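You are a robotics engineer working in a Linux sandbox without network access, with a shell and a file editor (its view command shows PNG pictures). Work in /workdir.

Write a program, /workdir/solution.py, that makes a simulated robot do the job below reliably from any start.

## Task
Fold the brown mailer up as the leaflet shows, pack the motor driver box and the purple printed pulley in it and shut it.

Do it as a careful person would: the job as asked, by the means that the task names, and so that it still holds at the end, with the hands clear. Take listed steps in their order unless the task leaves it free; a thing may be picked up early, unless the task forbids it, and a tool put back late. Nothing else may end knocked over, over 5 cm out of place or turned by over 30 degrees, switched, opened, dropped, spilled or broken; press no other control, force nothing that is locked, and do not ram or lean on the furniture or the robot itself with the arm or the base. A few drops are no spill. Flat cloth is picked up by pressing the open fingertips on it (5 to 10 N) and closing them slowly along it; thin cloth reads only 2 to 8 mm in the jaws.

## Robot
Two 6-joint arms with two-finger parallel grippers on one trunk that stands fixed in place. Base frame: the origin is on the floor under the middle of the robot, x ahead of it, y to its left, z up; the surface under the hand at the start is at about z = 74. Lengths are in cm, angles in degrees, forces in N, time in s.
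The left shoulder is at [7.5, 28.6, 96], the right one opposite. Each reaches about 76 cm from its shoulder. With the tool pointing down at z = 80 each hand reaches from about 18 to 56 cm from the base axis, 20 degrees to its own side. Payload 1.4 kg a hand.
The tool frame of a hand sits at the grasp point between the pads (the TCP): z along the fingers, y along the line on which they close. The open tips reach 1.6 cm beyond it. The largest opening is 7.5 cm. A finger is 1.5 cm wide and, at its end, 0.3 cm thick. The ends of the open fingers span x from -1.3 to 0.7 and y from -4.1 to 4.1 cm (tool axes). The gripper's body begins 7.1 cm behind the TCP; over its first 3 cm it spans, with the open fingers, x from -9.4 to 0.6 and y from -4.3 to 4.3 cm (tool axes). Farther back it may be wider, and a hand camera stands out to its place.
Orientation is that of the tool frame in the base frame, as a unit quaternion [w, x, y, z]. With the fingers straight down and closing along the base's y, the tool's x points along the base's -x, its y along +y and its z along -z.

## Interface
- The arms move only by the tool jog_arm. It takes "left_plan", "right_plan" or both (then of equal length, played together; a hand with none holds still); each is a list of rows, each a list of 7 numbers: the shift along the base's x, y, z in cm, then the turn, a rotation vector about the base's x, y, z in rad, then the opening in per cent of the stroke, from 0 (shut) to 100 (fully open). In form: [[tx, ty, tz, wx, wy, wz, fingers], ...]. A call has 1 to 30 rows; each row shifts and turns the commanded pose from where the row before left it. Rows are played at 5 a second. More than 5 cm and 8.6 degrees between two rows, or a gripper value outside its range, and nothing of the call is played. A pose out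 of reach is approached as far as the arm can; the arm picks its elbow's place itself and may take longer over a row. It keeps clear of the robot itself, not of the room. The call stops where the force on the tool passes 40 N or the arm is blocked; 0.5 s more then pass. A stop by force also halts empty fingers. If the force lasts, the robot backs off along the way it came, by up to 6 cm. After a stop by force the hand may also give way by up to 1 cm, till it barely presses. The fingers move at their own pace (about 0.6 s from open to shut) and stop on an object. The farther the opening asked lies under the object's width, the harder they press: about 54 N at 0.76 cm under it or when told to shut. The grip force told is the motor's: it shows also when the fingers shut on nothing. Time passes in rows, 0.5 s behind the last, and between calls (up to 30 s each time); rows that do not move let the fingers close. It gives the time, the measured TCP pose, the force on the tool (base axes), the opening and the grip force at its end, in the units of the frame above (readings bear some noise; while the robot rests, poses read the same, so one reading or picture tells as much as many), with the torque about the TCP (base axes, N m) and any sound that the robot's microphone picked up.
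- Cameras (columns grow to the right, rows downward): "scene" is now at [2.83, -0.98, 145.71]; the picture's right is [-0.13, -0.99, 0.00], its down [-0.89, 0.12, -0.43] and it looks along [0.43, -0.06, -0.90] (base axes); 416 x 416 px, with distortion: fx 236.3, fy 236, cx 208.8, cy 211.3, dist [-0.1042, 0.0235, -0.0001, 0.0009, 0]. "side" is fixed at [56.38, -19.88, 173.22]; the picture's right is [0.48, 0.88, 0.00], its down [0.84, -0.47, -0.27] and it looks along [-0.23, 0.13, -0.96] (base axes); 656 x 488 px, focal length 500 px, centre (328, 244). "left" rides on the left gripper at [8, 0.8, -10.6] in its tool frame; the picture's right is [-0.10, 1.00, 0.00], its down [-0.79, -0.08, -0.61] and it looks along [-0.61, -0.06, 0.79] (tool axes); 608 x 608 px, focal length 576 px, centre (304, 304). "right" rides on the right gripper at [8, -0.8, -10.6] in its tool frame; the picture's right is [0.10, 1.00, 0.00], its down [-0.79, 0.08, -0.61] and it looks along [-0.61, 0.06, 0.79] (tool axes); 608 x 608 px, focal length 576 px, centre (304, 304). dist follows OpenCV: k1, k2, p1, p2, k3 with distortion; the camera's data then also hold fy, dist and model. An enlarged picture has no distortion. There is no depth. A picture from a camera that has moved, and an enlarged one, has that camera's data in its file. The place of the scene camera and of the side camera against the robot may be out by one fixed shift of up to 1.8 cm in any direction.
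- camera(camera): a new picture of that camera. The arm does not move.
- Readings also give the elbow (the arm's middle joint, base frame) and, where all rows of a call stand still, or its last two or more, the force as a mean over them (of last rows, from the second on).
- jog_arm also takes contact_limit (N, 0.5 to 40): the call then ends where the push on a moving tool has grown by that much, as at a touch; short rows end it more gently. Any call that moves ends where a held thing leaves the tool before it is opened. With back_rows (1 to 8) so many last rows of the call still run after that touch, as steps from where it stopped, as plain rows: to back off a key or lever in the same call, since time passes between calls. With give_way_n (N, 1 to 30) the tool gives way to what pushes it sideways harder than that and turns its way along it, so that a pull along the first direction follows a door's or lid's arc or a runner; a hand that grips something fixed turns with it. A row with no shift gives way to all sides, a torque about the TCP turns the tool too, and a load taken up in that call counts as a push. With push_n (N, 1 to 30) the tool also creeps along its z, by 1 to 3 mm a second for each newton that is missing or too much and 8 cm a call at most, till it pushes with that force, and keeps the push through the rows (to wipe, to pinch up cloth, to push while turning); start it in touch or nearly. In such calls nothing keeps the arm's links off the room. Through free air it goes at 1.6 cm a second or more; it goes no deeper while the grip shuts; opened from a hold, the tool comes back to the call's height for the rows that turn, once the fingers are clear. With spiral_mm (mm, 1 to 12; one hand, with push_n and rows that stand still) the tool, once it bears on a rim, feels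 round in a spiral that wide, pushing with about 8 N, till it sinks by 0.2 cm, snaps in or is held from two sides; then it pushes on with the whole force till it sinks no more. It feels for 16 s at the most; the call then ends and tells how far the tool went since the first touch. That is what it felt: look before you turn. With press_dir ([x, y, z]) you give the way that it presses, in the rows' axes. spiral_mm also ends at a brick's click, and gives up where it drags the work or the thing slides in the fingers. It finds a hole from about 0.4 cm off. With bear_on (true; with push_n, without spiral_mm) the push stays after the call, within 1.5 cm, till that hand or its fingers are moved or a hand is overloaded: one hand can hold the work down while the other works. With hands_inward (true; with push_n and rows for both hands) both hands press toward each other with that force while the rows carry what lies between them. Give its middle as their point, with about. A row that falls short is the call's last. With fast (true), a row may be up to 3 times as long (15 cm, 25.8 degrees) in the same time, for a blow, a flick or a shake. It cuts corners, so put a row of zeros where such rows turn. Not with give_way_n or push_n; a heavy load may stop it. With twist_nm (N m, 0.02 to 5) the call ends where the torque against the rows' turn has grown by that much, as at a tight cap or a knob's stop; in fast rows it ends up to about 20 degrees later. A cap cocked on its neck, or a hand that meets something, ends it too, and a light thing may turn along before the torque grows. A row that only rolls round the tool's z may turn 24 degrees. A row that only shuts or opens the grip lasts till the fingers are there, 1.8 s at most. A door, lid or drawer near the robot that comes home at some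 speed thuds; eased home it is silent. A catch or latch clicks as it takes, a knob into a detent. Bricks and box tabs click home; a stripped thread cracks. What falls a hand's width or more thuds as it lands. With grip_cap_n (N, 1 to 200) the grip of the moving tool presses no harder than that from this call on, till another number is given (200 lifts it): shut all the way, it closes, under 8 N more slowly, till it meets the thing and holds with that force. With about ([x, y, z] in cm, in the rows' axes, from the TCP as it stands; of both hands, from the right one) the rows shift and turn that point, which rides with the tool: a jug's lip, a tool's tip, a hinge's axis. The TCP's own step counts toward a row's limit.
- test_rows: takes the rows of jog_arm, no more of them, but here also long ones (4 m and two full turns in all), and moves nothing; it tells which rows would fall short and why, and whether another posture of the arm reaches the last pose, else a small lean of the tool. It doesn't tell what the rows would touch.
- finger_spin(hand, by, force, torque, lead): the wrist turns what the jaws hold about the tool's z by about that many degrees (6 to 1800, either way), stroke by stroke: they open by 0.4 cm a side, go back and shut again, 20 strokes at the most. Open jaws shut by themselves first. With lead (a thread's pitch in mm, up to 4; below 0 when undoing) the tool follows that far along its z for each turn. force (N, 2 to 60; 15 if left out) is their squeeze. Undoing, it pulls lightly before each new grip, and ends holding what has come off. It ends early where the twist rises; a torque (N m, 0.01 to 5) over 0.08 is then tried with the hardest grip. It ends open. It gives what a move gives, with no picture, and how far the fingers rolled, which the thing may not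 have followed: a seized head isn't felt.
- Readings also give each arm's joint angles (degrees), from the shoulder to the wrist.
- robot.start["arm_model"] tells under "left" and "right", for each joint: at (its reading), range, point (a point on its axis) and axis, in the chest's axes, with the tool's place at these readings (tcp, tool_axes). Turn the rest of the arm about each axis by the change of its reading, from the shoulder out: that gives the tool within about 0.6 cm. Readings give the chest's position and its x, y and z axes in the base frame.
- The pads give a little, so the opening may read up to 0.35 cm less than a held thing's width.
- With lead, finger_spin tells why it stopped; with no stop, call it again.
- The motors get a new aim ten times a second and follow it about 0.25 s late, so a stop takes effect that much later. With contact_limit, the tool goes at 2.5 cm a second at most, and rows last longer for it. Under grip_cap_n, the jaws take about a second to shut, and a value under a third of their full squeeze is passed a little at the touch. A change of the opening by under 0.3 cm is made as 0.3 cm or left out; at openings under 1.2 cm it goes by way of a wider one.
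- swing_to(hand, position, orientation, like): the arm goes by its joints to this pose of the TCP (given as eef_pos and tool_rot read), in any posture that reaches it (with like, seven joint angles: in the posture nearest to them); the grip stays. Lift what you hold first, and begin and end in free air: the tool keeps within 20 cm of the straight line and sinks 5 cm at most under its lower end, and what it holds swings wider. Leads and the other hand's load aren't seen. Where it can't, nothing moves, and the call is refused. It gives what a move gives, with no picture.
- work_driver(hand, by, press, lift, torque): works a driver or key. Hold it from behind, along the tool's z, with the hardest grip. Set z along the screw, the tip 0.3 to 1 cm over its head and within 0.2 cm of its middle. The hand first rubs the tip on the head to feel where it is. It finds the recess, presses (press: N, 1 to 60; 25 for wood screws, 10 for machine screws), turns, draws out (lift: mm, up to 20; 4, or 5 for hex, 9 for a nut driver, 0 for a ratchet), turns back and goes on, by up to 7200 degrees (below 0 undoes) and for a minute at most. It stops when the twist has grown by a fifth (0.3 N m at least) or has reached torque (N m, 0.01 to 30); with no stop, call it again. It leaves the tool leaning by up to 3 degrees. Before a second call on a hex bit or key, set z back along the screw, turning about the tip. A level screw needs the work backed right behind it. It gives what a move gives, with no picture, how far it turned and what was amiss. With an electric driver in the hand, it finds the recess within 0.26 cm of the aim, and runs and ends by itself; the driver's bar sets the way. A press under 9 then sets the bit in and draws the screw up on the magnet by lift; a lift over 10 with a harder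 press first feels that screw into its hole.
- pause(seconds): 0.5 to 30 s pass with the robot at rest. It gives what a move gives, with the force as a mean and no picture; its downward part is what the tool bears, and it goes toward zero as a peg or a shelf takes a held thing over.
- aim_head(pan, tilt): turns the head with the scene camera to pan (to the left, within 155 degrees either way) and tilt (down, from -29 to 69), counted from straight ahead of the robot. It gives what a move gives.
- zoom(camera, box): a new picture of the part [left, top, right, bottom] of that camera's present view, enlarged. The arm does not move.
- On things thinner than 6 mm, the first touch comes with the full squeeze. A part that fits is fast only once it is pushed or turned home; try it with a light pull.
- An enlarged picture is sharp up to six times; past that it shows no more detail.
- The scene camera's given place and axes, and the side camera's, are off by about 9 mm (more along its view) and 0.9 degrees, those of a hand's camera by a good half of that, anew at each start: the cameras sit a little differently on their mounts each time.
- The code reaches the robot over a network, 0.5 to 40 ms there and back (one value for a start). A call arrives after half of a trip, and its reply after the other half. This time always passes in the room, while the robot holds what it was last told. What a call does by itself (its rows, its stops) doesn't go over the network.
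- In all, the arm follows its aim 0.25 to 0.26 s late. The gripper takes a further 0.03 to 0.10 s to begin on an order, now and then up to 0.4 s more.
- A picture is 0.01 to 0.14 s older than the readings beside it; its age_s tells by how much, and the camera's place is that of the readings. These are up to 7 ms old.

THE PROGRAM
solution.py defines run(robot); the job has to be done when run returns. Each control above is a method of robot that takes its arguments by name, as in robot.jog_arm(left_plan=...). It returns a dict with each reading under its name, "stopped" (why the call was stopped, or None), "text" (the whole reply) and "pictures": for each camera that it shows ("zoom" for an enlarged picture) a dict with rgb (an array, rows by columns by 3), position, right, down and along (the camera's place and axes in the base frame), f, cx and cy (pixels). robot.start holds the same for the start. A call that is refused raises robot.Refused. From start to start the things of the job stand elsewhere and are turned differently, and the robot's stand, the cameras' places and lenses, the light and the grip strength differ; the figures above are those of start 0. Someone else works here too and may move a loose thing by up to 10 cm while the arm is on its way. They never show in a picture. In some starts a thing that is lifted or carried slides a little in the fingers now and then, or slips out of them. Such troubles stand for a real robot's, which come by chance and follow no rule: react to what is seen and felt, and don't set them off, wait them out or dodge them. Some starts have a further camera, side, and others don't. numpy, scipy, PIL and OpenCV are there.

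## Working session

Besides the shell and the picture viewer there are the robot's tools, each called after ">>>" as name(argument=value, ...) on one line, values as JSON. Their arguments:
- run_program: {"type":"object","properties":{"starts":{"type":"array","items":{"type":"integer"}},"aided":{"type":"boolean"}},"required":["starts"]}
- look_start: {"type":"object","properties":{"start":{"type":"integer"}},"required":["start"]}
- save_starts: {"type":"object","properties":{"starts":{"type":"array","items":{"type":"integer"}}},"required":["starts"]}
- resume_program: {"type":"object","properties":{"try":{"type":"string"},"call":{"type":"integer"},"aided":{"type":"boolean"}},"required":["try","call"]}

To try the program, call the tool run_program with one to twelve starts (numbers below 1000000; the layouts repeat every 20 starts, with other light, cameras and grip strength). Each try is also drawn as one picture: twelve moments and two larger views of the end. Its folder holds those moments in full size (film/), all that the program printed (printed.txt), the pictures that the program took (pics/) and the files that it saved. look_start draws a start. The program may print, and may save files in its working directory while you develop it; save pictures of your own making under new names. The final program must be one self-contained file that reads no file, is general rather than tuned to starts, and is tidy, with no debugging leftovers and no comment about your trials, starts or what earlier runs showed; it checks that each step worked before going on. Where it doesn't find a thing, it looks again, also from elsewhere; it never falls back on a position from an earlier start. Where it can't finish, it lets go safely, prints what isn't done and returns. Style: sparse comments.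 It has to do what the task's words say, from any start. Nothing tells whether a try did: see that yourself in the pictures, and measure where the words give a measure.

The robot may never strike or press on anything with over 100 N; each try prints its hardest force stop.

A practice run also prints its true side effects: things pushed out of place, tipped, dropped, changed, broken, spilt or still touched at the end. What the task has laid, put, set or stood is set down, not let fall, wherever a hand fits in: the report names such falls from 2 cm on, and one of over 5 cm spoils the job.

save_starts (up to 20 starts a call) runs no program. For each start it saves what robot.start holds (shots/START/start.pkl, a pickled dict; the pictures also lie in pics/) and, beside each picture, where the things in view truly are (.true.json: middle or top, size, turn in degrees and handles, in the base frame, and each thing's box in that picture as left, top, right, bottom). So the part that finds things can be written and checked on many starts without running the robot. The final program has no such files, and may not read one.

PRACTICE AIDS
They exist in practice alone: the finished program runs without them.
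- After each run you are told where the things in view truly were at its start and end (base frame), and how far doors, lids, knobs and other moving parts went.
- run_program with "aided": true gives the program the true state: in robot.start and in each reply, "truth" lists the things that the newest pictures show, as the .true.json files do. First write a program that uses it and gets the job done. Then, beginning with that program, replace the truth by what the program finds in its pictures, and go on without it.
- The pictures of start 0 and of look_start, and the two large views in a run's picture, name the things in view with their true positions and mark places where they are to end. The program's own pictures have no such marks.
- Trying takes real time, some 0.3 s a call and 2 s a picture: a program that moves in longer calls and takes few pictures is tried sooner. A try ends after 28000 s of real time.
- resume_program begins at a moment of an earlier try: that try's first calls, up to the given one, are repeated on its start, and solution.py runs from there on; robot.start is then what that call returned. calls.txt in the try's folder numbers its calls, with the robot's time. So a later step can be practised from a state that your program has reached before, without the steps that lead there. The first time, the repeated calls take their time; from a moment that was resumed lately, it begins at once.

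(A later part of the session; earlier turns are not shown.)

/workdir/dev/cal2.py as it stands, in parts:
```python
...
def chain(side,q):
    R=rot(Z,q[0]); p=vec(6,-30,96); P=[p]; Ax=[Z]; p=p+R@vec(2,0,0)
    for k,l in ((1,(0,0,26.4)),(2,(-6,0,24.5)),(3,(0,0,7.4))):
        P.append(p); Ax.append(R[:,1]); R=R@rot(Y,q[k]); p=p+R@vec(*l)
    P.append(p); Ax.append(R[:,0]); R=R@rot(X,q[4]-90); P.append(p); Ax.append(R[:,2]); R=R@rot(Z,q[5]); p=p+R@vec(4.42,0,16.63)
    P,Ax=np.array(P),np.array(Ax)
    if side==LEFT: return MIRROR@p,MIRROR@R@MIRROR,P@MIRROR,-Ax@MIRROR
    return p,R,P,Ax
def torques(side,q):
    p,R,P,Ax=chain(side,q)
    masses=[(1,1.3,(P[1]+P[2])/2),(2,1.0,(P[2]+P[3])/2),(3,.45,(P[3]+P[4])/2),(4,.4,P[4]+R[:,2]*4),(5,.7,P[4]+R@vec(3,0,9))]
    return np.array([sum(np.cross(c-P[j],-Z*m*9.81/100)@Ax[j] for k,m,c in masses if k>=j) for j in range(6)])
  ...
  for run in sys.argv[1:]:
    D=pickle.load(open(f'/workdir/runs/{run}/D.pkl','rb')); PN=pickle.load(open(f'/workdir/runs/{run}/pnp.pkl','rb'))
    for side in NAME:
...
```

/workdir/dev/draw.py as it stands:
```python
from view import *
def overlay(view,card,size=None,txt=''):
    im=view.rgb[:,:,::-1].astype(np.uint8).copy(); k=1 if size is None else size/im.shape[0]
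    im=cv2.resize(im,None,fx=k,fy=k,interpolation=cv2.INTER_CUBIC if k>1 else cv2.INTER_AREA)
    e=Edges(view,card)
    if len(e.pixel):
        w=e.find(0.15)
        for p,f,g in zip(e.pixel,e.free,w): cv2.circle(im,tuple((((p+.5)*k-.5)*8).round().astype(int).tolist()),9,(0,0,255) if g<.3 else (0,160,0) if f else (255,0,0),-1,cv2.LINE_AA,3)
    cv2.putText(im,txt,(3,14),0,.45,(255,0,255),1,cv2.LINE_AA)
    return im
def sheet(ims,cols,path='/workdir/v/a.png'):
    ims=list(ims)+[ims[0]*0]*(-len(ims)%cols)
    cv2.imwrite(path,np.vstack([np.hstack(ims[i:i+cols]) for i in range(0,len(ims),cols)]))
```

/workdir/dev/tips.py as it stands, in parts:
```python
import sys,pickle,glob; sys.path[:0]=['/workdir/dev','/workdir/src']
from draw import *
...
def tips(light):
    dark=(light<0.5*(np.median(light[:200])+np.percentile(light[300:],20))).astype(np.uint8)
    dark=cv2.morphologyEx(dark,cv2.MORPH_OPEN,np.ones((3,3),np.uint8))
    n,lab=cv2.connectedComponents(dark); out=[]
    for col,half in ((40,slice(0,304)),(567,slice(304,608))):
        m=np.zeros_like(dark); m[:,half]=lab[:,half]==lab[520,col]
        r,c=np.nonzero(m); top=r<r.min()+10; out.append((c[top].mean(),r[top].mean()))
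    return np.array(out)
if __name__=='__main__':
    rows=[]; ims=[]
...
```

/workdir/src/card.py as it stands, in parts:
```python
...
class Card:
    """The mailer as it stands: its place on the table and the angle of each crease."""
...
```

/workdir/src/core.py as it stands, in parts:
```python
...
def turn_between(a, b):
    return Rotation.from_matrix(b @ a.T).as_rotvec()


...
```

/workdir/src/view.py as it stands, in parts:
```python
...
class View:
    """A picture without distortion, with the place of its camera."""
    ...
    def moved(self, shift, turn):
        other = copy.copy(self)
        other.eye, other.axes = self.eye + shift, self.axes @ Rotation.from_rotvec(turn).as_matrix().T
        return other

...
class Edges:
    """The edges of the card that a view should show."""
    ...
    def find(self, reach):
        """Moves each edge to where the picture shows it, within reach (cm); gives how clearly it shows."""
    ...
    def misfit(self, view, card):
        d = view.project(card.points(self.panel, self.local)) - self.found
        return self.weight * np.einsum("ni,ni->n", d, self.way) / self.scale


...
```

View /workdir/v/a.png

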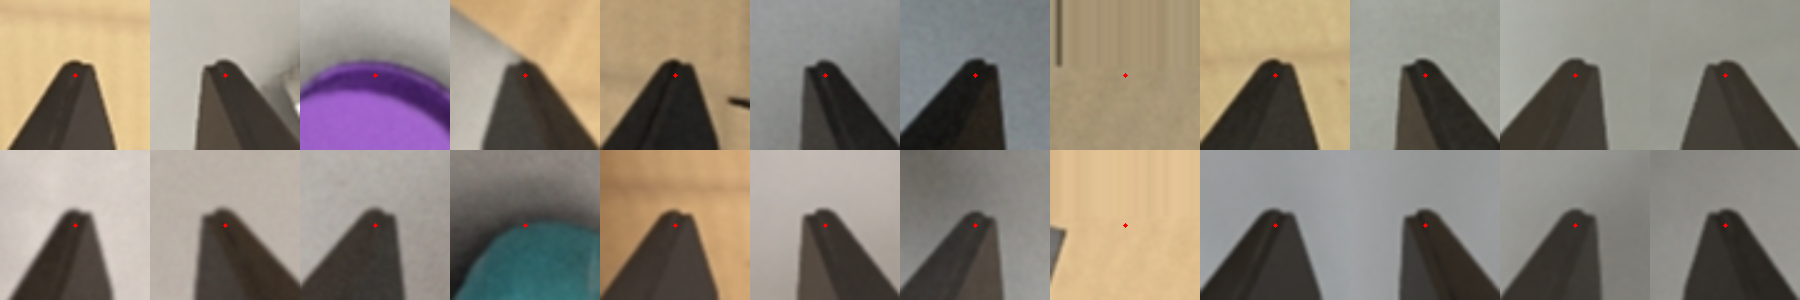

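```bash
cd /workdir; cat > dev/cal3.py <<'E'
import sys,pickle,time; sys.path[:0]=['/workdir/dev','/workdir/src']
from cal2 import *
from tips import tips
def load(run):
    D=pickle.load(open(f'/workdir/runs/{run}/D.pkl','rb')); PN=pickle.load(open(f'/workdir/runs/{run}/pnp.pkl','rb')); t=D['truth']; card=Card(*t['centre'][:2],t['yaw']+90); out=[]
    for side in NAME:
        vs=[(v,x) for v,(x,ql) in zip(D['views'],PN) if v['side']==side]
        V0=[View(v['pic']) for v,x in vs if v['pose'][2]>7.4]; t=tips(np.max([V.light for V in V0],0))
        d=np.c_[(t-V0[0].centre)/V0[0].f,[1,1]]; v=vs[0][0]; C=View(v['pic']).axes@v['pose'][1]
        k=np.linalg.lstsq(np.c_[-d[0],d[1]],C@vec(0,7.5+.38,0),rcond=None)[0]; tipc=(d[0]*k[0]+d[1]*k[1])/2+C@vec(-.53,0,.1)
        print('mount',C.T@tipc+vec(8,.8*side,-12.2))
        for v,x in vs:
            V=View(v['pic']); W=V.moved(x[:3],x[3:]); tip=W.eye+tipc@W.axes; R=W.axes.T@C
            e=Edges(W,card); e.find(.2)
            def f(y):
                dR=Rotation.from_rotvec(y[3:]).as_matrix(); return e.misfit(W.moved(y[:3]+(dR-np.eye(3))@(W.eye-tip),y[3:]),card)
            J=np.array([(f(np.eye(6)[i]*1e-3)-f(np.zeros(6)))/1e-3 for i in range(6)]).T
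            cov=np.linalg.inv(J.T@J/.25**2)
            p,R0,g=v['pose']; p=V.eye-R0@vec(8,.8*side,-10.6)
            out.append(dict(side=side,q=np.delete(v['q'],2),tip=tip,R=R,cov=cov,rt=v['pose'][0]+R0[:,2]*1.6))
    return out
def solve(V,kind):
    n={'offs':9,'flex':14,'flex1':10,'sin':26}[kind]
    pr=np.r_[[3]*6,[.6]*3,{'offs':[],'flex':[.3,.3,1,1,1],'flex1':[1],'sin':[.3,.3,1,1,1]+[.5]*12}[kind]]
    def pred(x,v):
        g=x[:4]*[2,2,.5,1.5]; c=x[4+n*(v['side']>0):][:n]*pr; q=v['q']; tq=v.setdefault('tq',torques(v['side'],q)); d=c[:6].copy()
        if kind in('flex','sin'): d[1:]+=c[9:14]*tq[1:]
        if kind=='flex1': d+=c[9]*tq*vec(0,.1,.1,1,1,1)
        if kind=='sin': d+=c[14:20]*sin(q)+c[20:26]*cos(q)
        p,R,_,_=chain(v['side'],q+d); G=rot(Z,g[3]); o=vec(35,0,0)
        return o+G@(p+R[:,2]*1.6-o)+g[:3],G@R@Rotation.from_rotvec(np.radians(c[6:9])).as_matrix()
    def err(x,v): p,R=pred(x,v); return np.r_[v['tip']-p,turn_between(R,v['R'])]
    for v in V: v['L']=np.linalg.cholesky(np.linalg.inv(v['cov']+np.diag([.1]*3+[.004]*3)**2)).T
    r=least_squares(lambda x:np.concatenate([v['L']@err(x,v) for v in V]+[x]),np.zeros(4+2*n))
    return r.x,err,pr
if __name__=='__main__':
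  for run in sys.argv[1:]:
    V=load(run); print(run,'raw',np.array([np.linalg.norm(v['tip']-v['rt']) for v in V]).round(1)); print('  sd ',np.array([np.sqrt(np.trace(v['cov'][:3,:3])) for v in V]))
    for kind in('offs','flex1','flex','sin'):
        x,err,pr=solve(V,kind); E=np.array([err(x,v) for v in V]); n=len(pr)
        print(' ',kind,np.linalg.norm(E[:,:3],axis=1),'chi',round(np.mean([(v['L']@e)**2 for v,e in zip(V,E)]),2)); print('       g',x[:4]*[2,2,.5,1.5],'R',(x[4:4+n]*pr)[:14],'L',(x[4+n:]*pr)[:14])
E
python3 dev/cal3.py 021_start7 021_start2 021_start8 | cut -c1-290
```

```text
mount [ 0.13  0.25 -0.03]
mount [-0.39 -0.28 -0.53]
021_start7 raw [0.4 0.3 0.4 0.2 0.1 0.2 0.3 0.4 0.2 0.1 0.3 0.4 0.6 0.6 0.5 0.8 0.7 0.9 2.4 0.4 0.7]
  sd  [0.41 0.16 0.13 0.15 0.17 0.17 0.3  0.32 0.27 0.19 0.5  0.42 0.23 0.13 0.14 0.15 0.14 0.2  0.24 0.18 0.27]
  offs [0.16 0.21 0.35 0.13 0.04 0.21 0.1  0.33 0.3  0.26 0.27 0.2  0.17 0.63 0.2  0.17 0.27 0.59 1.08 0.48 0.41] chi 3.38
       g [-0.04 -0.29  0.37 -0.32] R [ 0.44  3.32 -3.84  2.86  2.74  2.9  -0.66 -0.18 -1.91] L [-0.77 -0.01  1.2  -1.57 -0.45  1.22  0.37  0.03  1.39]
  flex1 [0.18 0.18 0.21 0.11 0.03 0.19 0.06 0.29 0.22 0.21 0.19 0.23 0.18 0.7  0.12 0.18 0.18 0.59 1.06 0.49 0.37] chi 3.15
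       g [ 0.16 -0.3   0.15 -0.22] R [ 0.58  1.77 -3.42  2.57  2.6   2.88 -0.63  0.07 -1.6   0.75] L [-0.72 -1.32  1.38 -1.35 -0.65  0.7   0.28  0.27  0.84  0.66]
  flex [0.11 0.09 0.13 0.08 0.1  0.24 0.07 0.31 0.09 0.13 0.21 0.14 0.14 0.29 0.16 0.1  0.27 0.43 0.25 0.51 0.38] chi 1.04
       g [ 0.26 -0.07 -0.41  0.18] R [ 0.52 -4.79  1.03  3.38  3.13  3.14 -0.79 -0.3  -1.54  0.64 -0.82  0.89 -0.99  0.82] L [-0.18 -1.5   0.04 -0.4  -0.5   0.59  0.24  0.26  0.56  0.03  0.22  0.73 -0.16 -0.02]
  sin [0.1  0.12 0.04 0.1  0.09 0.19 0.06 0.28 0.09 0.12 0.13 0.16 0.05 0.19 0.15 0.07 0.16 0.28 0.13 0.4  0.24] chi 0.64
       g [ 0.35 -0.   -0.02  0.26] R [ 0.46 -0.52  1.65  2.25  2.54  2.78 -0.48 -0.15 -1.17  0.24 -0.35  1.25 -0.09  0.19] L [ 0.13 -0.47  0.69 -1.28 -0.65  0.61  0.23  0.27  0.45 -0.05  0.23  0.78 -0.04  0.19]
mount [ 0.43 -0.03 -0.27]
mount [ 0.42 -0.25 -1.19]
021_start2 raw [0.5 0.4 0.8 0.5 0.6 0.7 0.5 0.5 0.2 0.2 0.6 0.2 0.5 0.3 0.9 0.7 0.8 0.2 0.3 0.2]
  sd  [0.19 0.13 0.16 0.18 0.18 0.4  0.21 0.48 0.46 0.26 0.13 0.15 0.17 0.15 0.22 0.31 0.26 0.19 0.44 0.46]
  offs [0.12 0.25 0.27 0.05 0.17 0.14 0.21 0.18 0.21 0.13 0.24 0.17 0.1  0.24 0.08 0.3  0.17 0.28 0.29 0.21] chi 0.87
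       g [ 0.03  0.76 -0.1   1.91] R [-1.5  -0.6   1.32  0.53  0.25  2.71 -0.15  0.14 -0.94] L [ 1.42 -0.49  0.71 -2.39  0.18  0.6   0.75  0.02  1.07]
  flex1 [0.08 0.24 0.24 0.06 0.13 0.12 0.22 0.11 0.25 0.12 0.17 0.14 0.1  0.21 0.13 0.28 0.13 0.25 0.15 0.25] chi 0.7
       g [ 0.16  0.82 -0.22  1.87] R [-1.54 -1.57  1.44  0.68  0.12  2.25 -0.09  0.31 -0.51  0.56] L [ 1.57 -1.41  0.9  -2.64  0.12  0.68  0.73  0.2   0.9   0.49]
  flex [0.09 0.13 0.24 0.02 0.1  0.14 0.26 0.16 0.2  0.09 0.12 0.16 0.16 0.21 0.07 0.28 0.08 0.2  0.12 0.22] chi 0.54
       g [ 0.03  0.77 -0.01  1.71] R [-1.35 -0.38 -0.1   0.38  0.36  2.07 -0.1   0.19 -0.29 -0.02  0.35  0.41 -0.4  -0.13] L [ 1.49 -1.47  0.53 -2.75  0.33  0.6   0.8   0.05  0.79  0.1   0.09  0.36 -0.02  0.16]
  sin [0.09 0.11 0.24 0.03 0.09 0.14 0.27 0.17 0.17 0.08 0.08 0.15 0.13 0.18 0.04 0.28 0.08 0.16 0.05 0.19] chi 0.48
       g [0.01 0.84 0.03 1.81] R [-1.25  0.11  0.7   0.36  0.18  2.08 -0.08  0.17 -0.28 -0.08  0.23  0.72 -0.29 -0.08] L [ 1.61 -1.3   0.11 -2.77  0.13  0.59  0.83  0.04  0.81  0.1   0.08  0.27  0.26  0.12]
mount [ 4.16  0.76 -3.27]
mount [0.44 0.16 0.24]
021_start8 raw [5.4 5.5 6.  5.4 5.  5.3 5.3 4.2 4.7 5.8 6.4 5.4 0.4 0.8 0.4 0.4 0.5 0.4 0.6 0.4 0.4 0.2 0.3 0.4]
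  sd  [0.37 0.18 0.14 0.17 0.23 0.22 0.39 0.47 0.33 0.23 0.5  0.43 0.35 0.2  0.12 0.16 0.18 0.17 0.42 0.34 0.27 0.2  0.48 0.36]
  offs [3.13 1.85 2.29 1.29 3.11 4.24 1.68 2.93 1.61 1.19 3.42 3.2  0.15 0.44 0.3  0.16 0.16 0.14 0.28 0.19 0.28 0.28 0.16 0.14] chi 31.6
       g [-0.9   1.2   0.4   2.37] R [-1.87  1.14 -0.38  0.01  0.82 -2.03 -0.92 -0.61 -1.25] L [ -1.68 -12.71  10.92  -5.31  -1.83  -2.62   1.95   1.8   -2.39]
  flex1 [3.07 1.81 2.47 1.18 3.24 4.38 1.65 3.07 1.62 1.05 3.08 3.13 0.18 0.43 0.32 0.16 0.13 0.15 0.3  0.12 0.19 0.25 0.11 0.14] chi 29.94
       g [-0.63  0.97  0.22  2.15] R [-1.45  0.05 -0.25 -0.06  0.58 -2.16 -0.75 -0.29 -0.85  0.56] L [ -1.92 -15.92  11.47  -5.14  -2.36  -3.45   1.69   2.55  -3.5    1.85]
  flex [3.01 1.88 2.04 0.83 3.   4.37 1.41 2.99 1.57 1.29 3.2  3.09 0.13 0.51 0.31 0.21 0.12 0.16 0.19 0.16 0.12 0.16 0.21 0.12] chi 26.17
       g [-0.7   1.41 -1.17  2.8 ] R [-2.01 -3.81  0.59  1.68  0.38 -2.28 -0.51 -0.05 -0.57  0.24 -0.12  1.07  0.45 -0.28] L [ -2.3  -22.47  16.2   -1.1   -3.28  -3.19   1.18   3.35  -2.03   1.    -1.65   4.32   1.08  -2.29]
  sin [2.56 1.56 1.68 0.74 2.78 3.93 1.34 2.72 0.92 1.22 2.88 2.65 0.12 0.52 0.24 0.21 0.12 0.12 0.16 0.14 0.1  0.17 0.17 0.11] chi 19.11
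       g [-0.88  2.07 -1.26  3.43] R [-2.56 -4.43  1.55  1.65  0.13 -2.43 -0.61 -0.02 -0.64  0.23 -0.15  0.91  1.04 -0.01] L [ -1.72 -22.19   7.29   0.18  -1.43  -3.03   1.03   1.64  -2.09   1.37  -0.52   0.1   -7.01  -2.33]
```

```bash
cd /workdir; ls; ls src dev; cat src/core.py
```

```text
dev
pics
runs
shots
solution.py
src
start0
v
dev:
__pycache__
base.py
cal1.py
cal2.py
cal3.py
ck
draw.py
exp.py
exp_cal.py
harness.py
last.sh
ortho.py
sheet.py
tips.py

src:
__pycache__
card.py
core.py
view.py
import copy
from collections import namedtuple

import cv2
import numpy as np
from scipy.optimize import least_squares
from scipy.spatial.transform import Rotation

LEFT, RIGHT = 1, -1
NAME = {LEFT: "left", RIGHT: "right"}
X, Y, Z = np.eye(3)
MIRROR = np.diag([1.0, -1.0, 1.0])
OPEN = 7.5
TABLE = 74.0

Pose = namedtuple("Pose", "p R gap")


class Failed(Exception):
    pass


def vec(*a):
    return np.array(a, float)


def rot(axis, degrees):
    return Rotation.from_rotvec(axis * np.radians(degrees)).as_matrix()


def turn_between(a, b):
    return Rotation.from_matrix(b @ a.T).as_rotvec()


def cos(degrees):
    return np.cos(np.radians(degrees))


def sin(degrees):
    return np.sin(np.radians(degrees))


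def tool(heading=0, tilt=0, pitch=0):
    """Fingers down, their slanted side toward `heading`; the wrist leans to the +y finger (tilt) and to the camera (pitch)."""
    return rot(Z, heading) @ rot(X, -tilt) @ rot(Y, -pitch) @ np.diag([-1.0, 1.0, -1.0])


def blend(a, b, t):
    R = Rotation.from_rotvec(turn_between(a.R, b.R) * t).as_matrix() @ a.R
    return Pose(a.p + (b.p - a.p) * t, R, a.gap + (b.gap - a.gap) * t)


def shifted(pose, by):
    return pose._replace(p=pose.p + by)


def joint_room(side, pose):
    """Degrees left to the nearest joint limit at this pose; negative where it is out of reach."""
    p, R = (MIRROR @ pose.p, MIRROR @ pose.R @ MIRROR) if side == LEFT else pose[:2]
    w = p - R @ vec(4.42, 0, 16.63) - vec(6, -30, 96)
    q1 = np.degrees(np.arctan2(w[1], w[0]))
    R1 = rot(Z, q1)
    z = R1.T @ R[:, 2]
    b = np.degrees(np.arctan2(z[0], z[2])) % 360
    q5 = 90 - np.degrees(np.arcsin(z[1]))
    w = R1.T @ w - vec(2 + 7.4 * sin(b), 0, 7.4 * cos(b))
    upper, fore = 26.4, np.hypot(24.5, 6)
    c = (w @ w - upper ** 2 - fore ** 2) / (2 * upper * fore)
    if abs(c) > 1:
        return -100 * (abs(c) - 1)
    e = np.arccos(c)
    q2 = np.degrees(np.arctan2(w[0], w[2]) - np.arctan2(fore * np.sin(e), upper + fore * np.cos(e)))
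    q3 = np.degrees(e + np.arctan2(6, 24.5))
    M = (R1 @ rot(Y, b) @ rot(X, q5 - 90)).T @ R
    q = vec(q1, q2, q3, b - q2 - q3, q5, np.degrees(np.arctan2(M[1, 0], M[0, 0])))
    return min((q - vec(-148, -88, 14, -88, 2, -118)).min(), (vec(173, 118, 175, 88, 178, 118) - q).min())


class Place:
    """A frame on the table: u ahead, v to the left. Poses are written for the left hand and mirrored for the right."""

    def __init__(self, x, y, yaw):
        self.origin, self.yaw, self.R = vec(x, y, TABLE), yaw, rot(Z, yaw)

    def point(self, u, v, z=0.0):
        return self.origin + self.R @ vec(u, v, z)

    def local(self, p):
        return self.R.T @ (p - self.origin)

    def pose(self, side, at, R, gap=0.0, ref=(0, 0, 1.6)):
        p = vec(*at) - R @ vec(*ref)
        if side == RIGHT:
            p, R = MIRROR @ p, MIRROR @ R @ MIRROR
        return Pose(self.origin + self.R @ p, self.R @ R, gap)


class Arms:
    def __init__(self, robot):
        self.robot, self.now = robot, robot.start
        self.aim = {side: self.read(side) for side in NAME}

    def read(self, side):
        w, x, y, z = self.now[NAME[side] + "_tool_rot"]
        R = Rotation.from_quat([x, y, z, w]).as_matrix()
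        return Pose(vec(*self.now[NAME[side] + "_eef_pos"]), R, self.now[NAME[side] + "_width"])

    def lag(self, side):
        return self.read(side).p - self.aim[side].p

    def rebase(self, side):
        self.aim[side] = self.read(side)._replace(gap=self.aim[side].gap)

    def move(self, goals, step=4.0, turn=8.0, rest=0, **options):
        """Takes each hand through its poses; False if the arm stopped or fell short."""
        goals = {side: [g] if isinstance(g, Pose) else list(g) for side, g in goals.items()}
        paths = {side: [self.aim[side]] for side in goals}
        for k in range(max(map(len, goals.values()))):
            legs = {side: (paths[side][-1], g[min(k, len(g) - 1)]) for side, g in goals.items()}
            need = max(max(np.linalg.norm(b.p - a.p) / step, np.degrees(np.linalg.norm(turn_between(a.R, b.R))) / turn)
                       for a, b in legs.values())
            n = max(1, int(np.ceil(need - 1e-6)))
            for side, (a, b) in legs.items():
                paths[side] += [blend(a, b, i / n) for i in range(1, n + 1)]
        for path in paths.values():
            path += [path[-1]] * rest
        for i in range(0, len(next(iter(paths.values()))) - 1, 30):
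            if not self.play({side: path[i:i + 31] for side, path in paths.items()}, options):
                return False
        return True

    def play(self, paths, options):
        plans = {NAME[side] + "_plan": [[*map(float, b.p - a.p), *map(float, turn_between(a.R, b.R)),
                                         float(np.clip(100 * b.gap / OPEN, 0, 100))] for a, b in zip(path, path[1:])]
                 for side, path in paths.items()}
        self.now = self.robot.jog_arm(**plans, **options)
        done = not self.now["stopped"] and "out of reach" not in self.now["text"]
        for side, path in paths.items():
            self.aim[side] = path[-1]
            if not done:
                self.rebase(side)
        return done
```

```bash
cd /workdir; cat src/card.py src/view.py; cat dev/harness.py
```

```text
from core import *

THICK = 0.28
WALL_U, SIDE_V, EAR_V, WING_V = 5.39, 9.33, 9.0, 8.2
HEIGHT, LID_U, TUCK_U, TOP_V, INNER_V, EDGE_V = 5.88, 11.28, 21.73, 15.21, 15.87, 21.38


def blank_panels():
    """name: (parent, a point of its crease, the way it extends from there, outline), all in the flat blank."""
    def both(half):
        return half + [(u, -v) for u, v in half[::-1]]

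    def across(half):
        return half + [(-u, v) for u, v in half[::-1]]

    notch = [(-11.23 + 1.12 * cos(a), 1.12 * sin(a)) for a in (15, 45, 70, 90)]
    corner = [(24.9 + 2.2 * sin(a), 5.5 + 2.2 * cos(a)) for a in (0, 30, 60, 90)]
    ear = [(5.71, 9.0), (5.71, 13.4), (6.1, 13.82), (9.47, 13.82), (10.87, 11.38), (11.05, 9.0)]
    wing = [(11.58, 8.2), (11.72, 8.97), (12.05, 9.7), (12.68, 10.62), (13.6, 11.5), (16.0, 13.1), (19.35, 13.1), (21.1, 8.2)]
    panels = {"base": (None, None, None, both([(-WALL_U, SIDE_V), (WALL_U, SIDE_V)])),
              "front": ("base", (-WALL_U, 0), (-1, 0), both(notch + [(-11.23, EAR_V), (-WALL_U, EAR_V)])),
              "back": ("base", (WALL_U, 0), (1, 0), both([(WALL_U, EAR_V), (LID_U, EAR_V)])),
              "lid": ("back", (LID_U, 0), (1, 0), both([(LID_U, WING_V), (TUCK_U, WING_V)])),
              "tuck": ("lid", (TUCK_U, 0), (1, 0), both([(TUCK_U, 7.7)] + corner))}
    for s in NAME:
        for name, parent, v, outline in (
                ("front ear", "front", EAR_V, [(-u, v) for u, v in ear]), ("back ear", "back", EAR_V, ear),
                ("wing", "lid", WING_V, wing),
                ("outer", "base", SIDE_V, across([(WALL_U, SIDE_V), (5.53, 9.83), (5.53, TOP_V)])),
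                ("top", ("outer", s), TOP_V, across([(5.09, TOP_V), (5.07, INNER_V)])),
                ("inner", ("top", s), INNER_V, across([(5.07, INNER_V), (4.76, EDGE_V), (3.95, EDGE_V), (3.7, 21.62),
                                                       (1.95, 21.62), (1.7, EDGE_V)]))):
            panels[name, s] = (parent, (0, s * v), (0, s), [(u, s * v) for u, v in outline])
    return panels


PANELS = blank_panels()
SLOTS = [[(a * u, s * v) for u, v in ((1.67, 8.34), (3.97, 8.34), (3.97, 8.85), (1.67, 8.85))] for a in (1, -1) for s in NAME]


def inside(outline, uv):
    a = np.array(outline)
    b = np.roll(a, -1, 0)
    u, v = uv[:, :1], uv[:, 1:2]
    crossing = a[:, 0] + (v - a[:, 1]) * (b[:, 0] - a[:, 0]) / (b[:, 1] - a[:, 1] + 1e-12)
    return (((a[:, 1] > v) != (b[:, 1] > v)) & (u < crossing)).sum(1) % 2 == 1


def rim_points():
    """Points along the panels' rims: panel, place, outward normal, and the panel beyond (-1 at a cut edge)."""
    rows = []
    loops = [(i, p[3]) for i, p in enumerate(PANELS.values())] + [(0, slot) for slot in SLOTS]
    for k, (i, loop) in enumerate(loops):
        for a, b in zip(np.array(loop), np.roll(loop, -1, 0)):
            length = np.linalg.norm(b - a)
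            normal = vec(b[1] - a[1], a[0] - b[0]) / length
            if inside(loop, ((a + b) / 2 + 0.02 * normal)[None])[0] != (k >= len(PANELS)):
                normal = -normal
            n = int(np.ceil(length / 0.6))
            rows += [[i, *(a + (b - a) * (j + 0.5) / n), *normal] for j in range(n)]
    rows = np.array(rows)
    beyond = np.full(len(rows), -1)
    probe = rows[:, 1:3] + 0.03 * rows[:, 3:5]
    for i, panel in enumerate(PANELS.values()):
        beyond[inside(panel[3], probe) & (rows[:, 0] != i)] = i
    return rows[:, 0].astype(int), rows[:, 1:3], rows[:, 3:5], beyond


RIM_PANEL, RIM_AT, RIM_OUT, RIM_BEYOND = rim_points()


class Card:
    """The mailer as it stands: its place on the table and the angle of each crease."""

    def __init__(self, x, y, yaw, angles=None):
        self.place, self.angles = Place(x, y, yaw), {name: (angles or {}).get(name, 0.0) for name in PANELS}
        frames = {}
        for name, (parent, at, out, _) in PANELS.items():
            if parent is None:
                frames[name] = (self.place.R, self.place.origin + THICK / 2 * Z)
                continue
            R, t = frames[parent]
            turn = rot(vec(out[1], -out[0], 0), self.angles[name])
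            frames[name] = (R @ turn, t + R @ (vec(*at, 0) - turn @ vec(*at, 0)))
        self.R = np.array([f[0] for f in frames.values()])
        self.t = np.array([f[1] for f in frames.values()])

    def changed(self, by=(0, 0, 0), angles=None):
        x, y = self.place.origin[:2]
        return Card(x + by[0], y + by[1], self.place.yaw + by[2], {**self.angles, **(angles or {})})

    def points(self, panel, uvz):
        return np.einsum("nij,nj->ni", self.R[panel], uvz) + self.t[panel]

    def hits(self, eye, points):
        """For each ray from the eye through a point, and each panel: how far along the ray it is met (inf if not)."""
        out = np.full((len(points), len(PANELS)), np.inf)
        for i, panel in enumerate(PANELS.values()):
            o, d = (eye - self.t[i]) @ self.R[i], (points - eye) @ self.R[i]
            along = -o[2] / (d[:, 2] + 1e-12)
            met = inside(panel[3], o[:2] + d[:, :2] * along[:, None]) & (along > 0)
            out[met, i] = along[met]
        return out
from card import *


class View:
    """A picture without distortion, with the place of its camera."""

    def __init__(self, picture):
        self.f, self.centre = picture["f"], vec(picture["cx"], picture["cy"]) - 0.5
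        self.eye = vec(*picture["position"])
        u, _, vt = np.linalg.svd(np.array([picture["right"], picture["down"], picture["along"]], float))
        self.axes = u @ vt
        self.rgb = cv2.GaussianBlur(np.asarray(picture["rgb"], np.float32), (0, 0), 0.9)
        r, g, b = np.moveaxis(self.rgb, -1, 0)
        brown = np.clip(((r - b) / (r + 20) - 0.1) / 0.18, 0, 1)
        self.brown = brown * np.clip((0.1 - np.abs((g - b) / (r + 20) - 0.6 * (r - b) / (r + 20))) / 0.04, 0, 1)
        self.light = np.log(r + g + 30)

    def moved(self, shift, turn):
        other = copy.copy(self)
        other.eye, other.axes = self.eye + shift, self.axes @ Rotation.from_rotvec(turn).as_matrix().T
        return other

    def project(self, points):
        d = (np.atleast_2d(points) - self.eye) @ self.axes.T
        return self.centre + self.f * d[:, :2] / np.maximum(d[:, 2:], 0.1)

    def on_plane(self, pixels, z):
        pixels = np.atleast_2d(pixels)
        d = np.c_[(pixels - self.centre) / self.f, np.ones(len(pixels))] @ self.axes
        return self.eye + d * ((z - self.eye[2]) / d[:, 2:])

    def scale(self, points):
        """Pixels to the centimetre at these points."""
        return self.f / np.maximum((np.atleast_2d(points) - self.eye) @ self.axes[2], 1.0)

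    def holds(self, pixels, margin=2):
        return ((pixels > margin) & (pixels < vec(*self.rgb.shape[1::-1]) - 1 - margin)).all(-1)


def sample(image, pixels):
    pixels = pixels.astype(np.float32)
    return cv2.remap(image, pixels[..., 0], pixels[..., 1], cv2.INTER_LINEAR, borderMode=cv2.BORDER_REPLICATE)


class Edges:
    """The edges of the card that a view should show."""

    def __init__(self, view, card):
        normals = card.R[:, :, 2]
        face = np.sign(np.einsum("ij,ij->i", normals, view.eye - card.t))
        local = np.c_[RIM_AT, face[RIM_PANEL] * THICK / 2]
        P = card.points(RIM_PANEL, local)
        out = np.einsum("nij,nj->ni", card.R[RIM_PANEL][:, :, :2], RIM_OUT)
        along = np.cross(normals[RIM_PANEL], out)
        pixel = view.project(P)
        way = (view.project(P + 0.1 * along) - pixel)[:, ::-1] * (1, -1)
        way /= np.linalg.norm(way, axis=1, keepdims=True) + 1e-9
        spread = np.einsum("ni,ni->n", view.project(P + 0.1 * out) - pixel, way) / (0.1 * view.scale(P))
        way *= np.sign(spread)[:, None]
        bent = np.einsum("ni,ni->n", normals[RIM_PANEL], normals[RIM_BEYOND]) < cos(35)
        keep = np.flatnonzero(view.holds(pixel) & ((RIM_BEYOND < 0) | bent) & (np.abs(spread) > 0.08))
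        gap = 0.4 / np.linalg.norm(P[keep] - view.eye, axis=1)
        front = card.hits(view.eye, P[keep] - 0.15 * out[keep])
        front[np.arange(len(keep)), RIM_PANEL[keep]] = np.inf
        keep = keep[front.min(1) > 1 - gap]
        beside = P[keep] + 0.1 * (way[keep] @ view.axes[:2])
        behind = card.hits(view.eye, beside)
        behind[np.arange(len(keep)), RIM_PANEL[keep]] = np.inf
        self.free = np.isinf(behind.min(1))
        self.panel, self.local, self.pixel, self.way = RIM_PANEL[keep], local[keep], pixel[keep], way[keep]
        self.scale, self.view = view.scale(P[keep]), view

    def strengths(self, offsets):
        """How much the picture looks like each edge at these offsets (cm) across it."""
        at = self.pixel[:, None] + self.way[:, None] * (self.scale[:, None] * offsets)[..., None]
        step = 1.6 * self.way[:, None]
        inner, outer = sample(self.view.brown, at - step), sample(self.view.brown, at + step)
        shade = sample(self.view.light, at - step) - sample(self.view.light, at + step)
        outline = np.maximum(inner - outer, inner * np.clip(shade, 0, 0.6) / 0.6)
        overlap = inner * np.clip(np.abs(shade), 0, 0.25) / 0.25
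        return np.where(self.free[:, None], outline, 0.7 * overlap) * self.view.holds(at)

    def find(self, reach):
        """Moves each edge to where the picture shows it, within reach (cm); gives how clearly it shows."""
        offsets = np.linspace(-reach, reach, 2 * int(min(reach * self.scale.max(), 40)) + 3)
        strength = self.strengths(offsets)
        rating = cv2.GaussianBlur((strength * np.exp(-0.5 * (offsets / reach) ** 2)).astype(np.float32), (5, 1), 1.0)
        best = rating.argmax(1)
        self.found = self.pixel + self.way * (self.scale * offsets[best])[:, None]
        self.weight = np.clip((strength[np.arange(len(best)), best] - 0.15) / 0.35, 0, 1)
        return self.weight

    def misfit(self, view, card):
        d = view.project(card.points(self.panel, self.local)) - self.found
        return self.weight * np.einsum("ni,ni->n", d, self.way) / self.scale


def fit(model, start, spread, reaches):
    """Fits the numbers that `model` turns into (view, card) pairs; `spread` tells how far each may be off."""
    x, spread = np.zeros(len(start)), vec(*spread)
    for reach in reaches:
        edges = [Edges(view, card) for view, card in model(start + x * spread)]
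        for e in edges:
            e.find(reach)

        def residuals(x):
            pairs = model(start + x * spread)
            return np.concatenate([e.misfit(*pair) for e, pair in zip(edges, pairs)] + [0.12 * reach * x])

        x = least_squares(residuals, x, loss="cauchy", f_scale=0.25 * reach, max_nfev=6).x
    shown = np.concatenate([Edges(view, card).find(0.15) for view, card in model(start + x * spread)])
    return start + x * spread, shown.mean()
import os, sys, glob, pickle, time, traceback
sys.path[:0]=['/workdir/src']
from core import *
np.set_printoptions(precision=2, suppress=True, linewidth=220)
LOG=[None]
def log(*a):
    if LOG[0] is None: LOG[0]=open('log.txt','a')
    print(*a,file=LOG[0],flush=True)
class Spy:
    """wraps the robot: counts calls, keeps truth, logs odd replies"""
    def __init__(s,robot): s.robot=robot; s.start=robot.start; s.Refused=robot.Refused; s.n=0; s.T={}; s.last=robot.start; s.pic0=robot.start.get('pictures'); s.note(robot.start)
    def note(s,r):
        for t in r.get('truth') or []: s.T[t['name'].replace('brown mailer ','')]=dict(t,t=s.n)
    def __getattr__(s,name):
        f=getattr(s.robot,name)
        def call(**kw):
            r=f(**kw); s.n+=1; s.note(r)
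            if name not in('zoom','camera','test_rows'):
                s.last=r
                extra=[l for l in r['text'].split('\n') if l and not l.startswith(('clock','left_','right_','chest','head','left joints','right joints'))]
                if extra or r['stopped']: log('   !!',s.n,r['clock'],r['stopped'],str(extra)[:230])
            return r
        return call
SPY=[None]
def short(n): return ''.join(w[0].upper() if w in('left','right') else w[:2] for w in n.split() if w!='wall')
def truth(tag=''):
    s=SPY[0]; t=s.T.get('brown mailer')
    if t: log(f"{s.n:3d} {tag:10s} M{t['centre']} {t['yaw']+90:.0f} t{t['tilt']} "+' '.join(f"{short(n)}={t['now']:.0f}{'' if t['t']==s.n else '?'}" for n,t in sorted(s.T.items()) if 'now' in t and abs(t['now'])>=1.5))
def true_place():
    t=SPY[0].T['brown mailer']; return Place(t['centre'][0],t['centre'][1],t['yaw']+90)
def state(arms,side,box=None,ref=(0,0,1.6)):
    r=arms.read(side); p=r.p+r.R@vec(ref[0],ref[1]*side,ref[2]); R=box.R.T if box else np.eye(3)
    log(f"      {NAME[side][0]} tip{box.local(p) if box else p} e{R@arms.lag(side)} r{np.degrees(turn_between(arms.aim[side].R,r.R)).round(0)} F{(R@vec(*arms.now[NAME[side]+'_force'])).round(0)} w{r.gap} room{joint_room(side,r):.0f}")
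def project(pic,P):
    d=np.atleast_2d(P)-pic['position']
    z=d@pic['along']; x=d@pic['right']/z; y=d@pic['down']/z
    if pic.get('dist') is not None:
        k1,k2,p1,p2,k3=pic['dist']; r2=x*x+y*y; g=1+k1*r2+k2*r2**2+k3*r2**3
        x,y=x*g+2*p1*x*y+p2*(r2+2*x*x),y*g+p1*(r2+2*y*y)+2*p2*x*y
    return np.c_[pic['cx']+pic['f']*x,pic['cy']+pic.get('fy',pic['f'])*y]
def save(name,pic):
    os.makedirs('s',exist_ok=True); cv2.imwrite(f's/{SPY[0].n:03d}_{name}.png',np.ascontiguousarray(pic['rgb'][:,:,::-1]))
def snap(name,P,half=18,cams=('scene',)):
    s=SPY[0]
    for cam in cams:
        if cam in('left','right'): save(name+cam[0],s.camera(camera=cam)['pictures'][cam]); continue
        pic=s.pic0[cam]; c=project(pic,P)[0]; r=half*pic['f']/((P-pic['position'])@pic['along'])
        H,W=pic['rgb'].shape[:2]
        save(name+cam[1],s.zoom(camera=cam,box=[int(b) for b in(max(0,c[0]-r),max(0,c[1]-r),min(W,c[0]+r),min(H,c[1]+r))])['pictures']['zoom'])
def key(r): return '_'.join(f'{x:.1f}' for x in [r['clock'],*r['left_eef_pos'],*r['right_eef_pos']])
def drive(robot,Job,stages,until=None):
    spy=SPY[0]=Spy(robot); done=[]
    job=Job(spy)
    if robot.start['clock']>1:
        f='/workdir/dev/ck/'+key(robot.start)+'.pkl'
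        if not os.path.exists(f):
            r=robot.start; d=lambda g:np.abs(np.array(list(map(float,os.path.basename(g)[:-4].split('_'))))-np.array(list(map(float,key(r).split('_'))))).max()
            f=min(glob.glob('/workdir/dev/ck/*.pkl'),key=d); log('nearest checkpoint',d(f))
        D=pickle.load(open(f,'rb')); done=D['done']; spy.n=D['n']; spy.pic0=D['pic0']; spy.T={**D['T'],**spy.T}
        for t in spy.T.values():
            if t['t']==0: t['t']=spy.n
        job.arms.aim=D['aim']
        for k,v in D['job'].items():
            if k=='eyes': vars(job.eyes).update(v)
            else: setattr(job,k,v)
        log('resumed after',done[-1],spy.n)
    for st in stages:
        name=st if isinstance(st,str) else st[0]+str(st[1])
        if name in done: continue
        t0=time.time()
        try:
            getattr(job,st)() if isinstance(st,str) else getattr(job,st[0])(*st[1:])
        except Exception:
            log(traceback.format_exc()[-900:]); truth('error'); return
        done=done+[name]
        job.arms.now=spy.pause(seconds=0.5)
        truth('='+name)
        J={k:v for k,v in vars(job).items() if k not in('robot','arms','eyes')}
        if hasattr(job,'eyes'): J['eyes']={k:v for k,v in vars(job.eyes).items() if k not in('robot','arms')}
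        pickle.dump(dict(done=done,n=spy.n,aim=job.arms.aim,job=J,pic0=spy.pic0,T=spy.T),open('/workdir/dev/ck/'+key(spy.last)+'.pkl','wb'))
        log(f'CK {name} call {spy.n} clock {spy.last["clock"]:.0f} real {time.time()-t0:.0f}')
        if name==until: break
```

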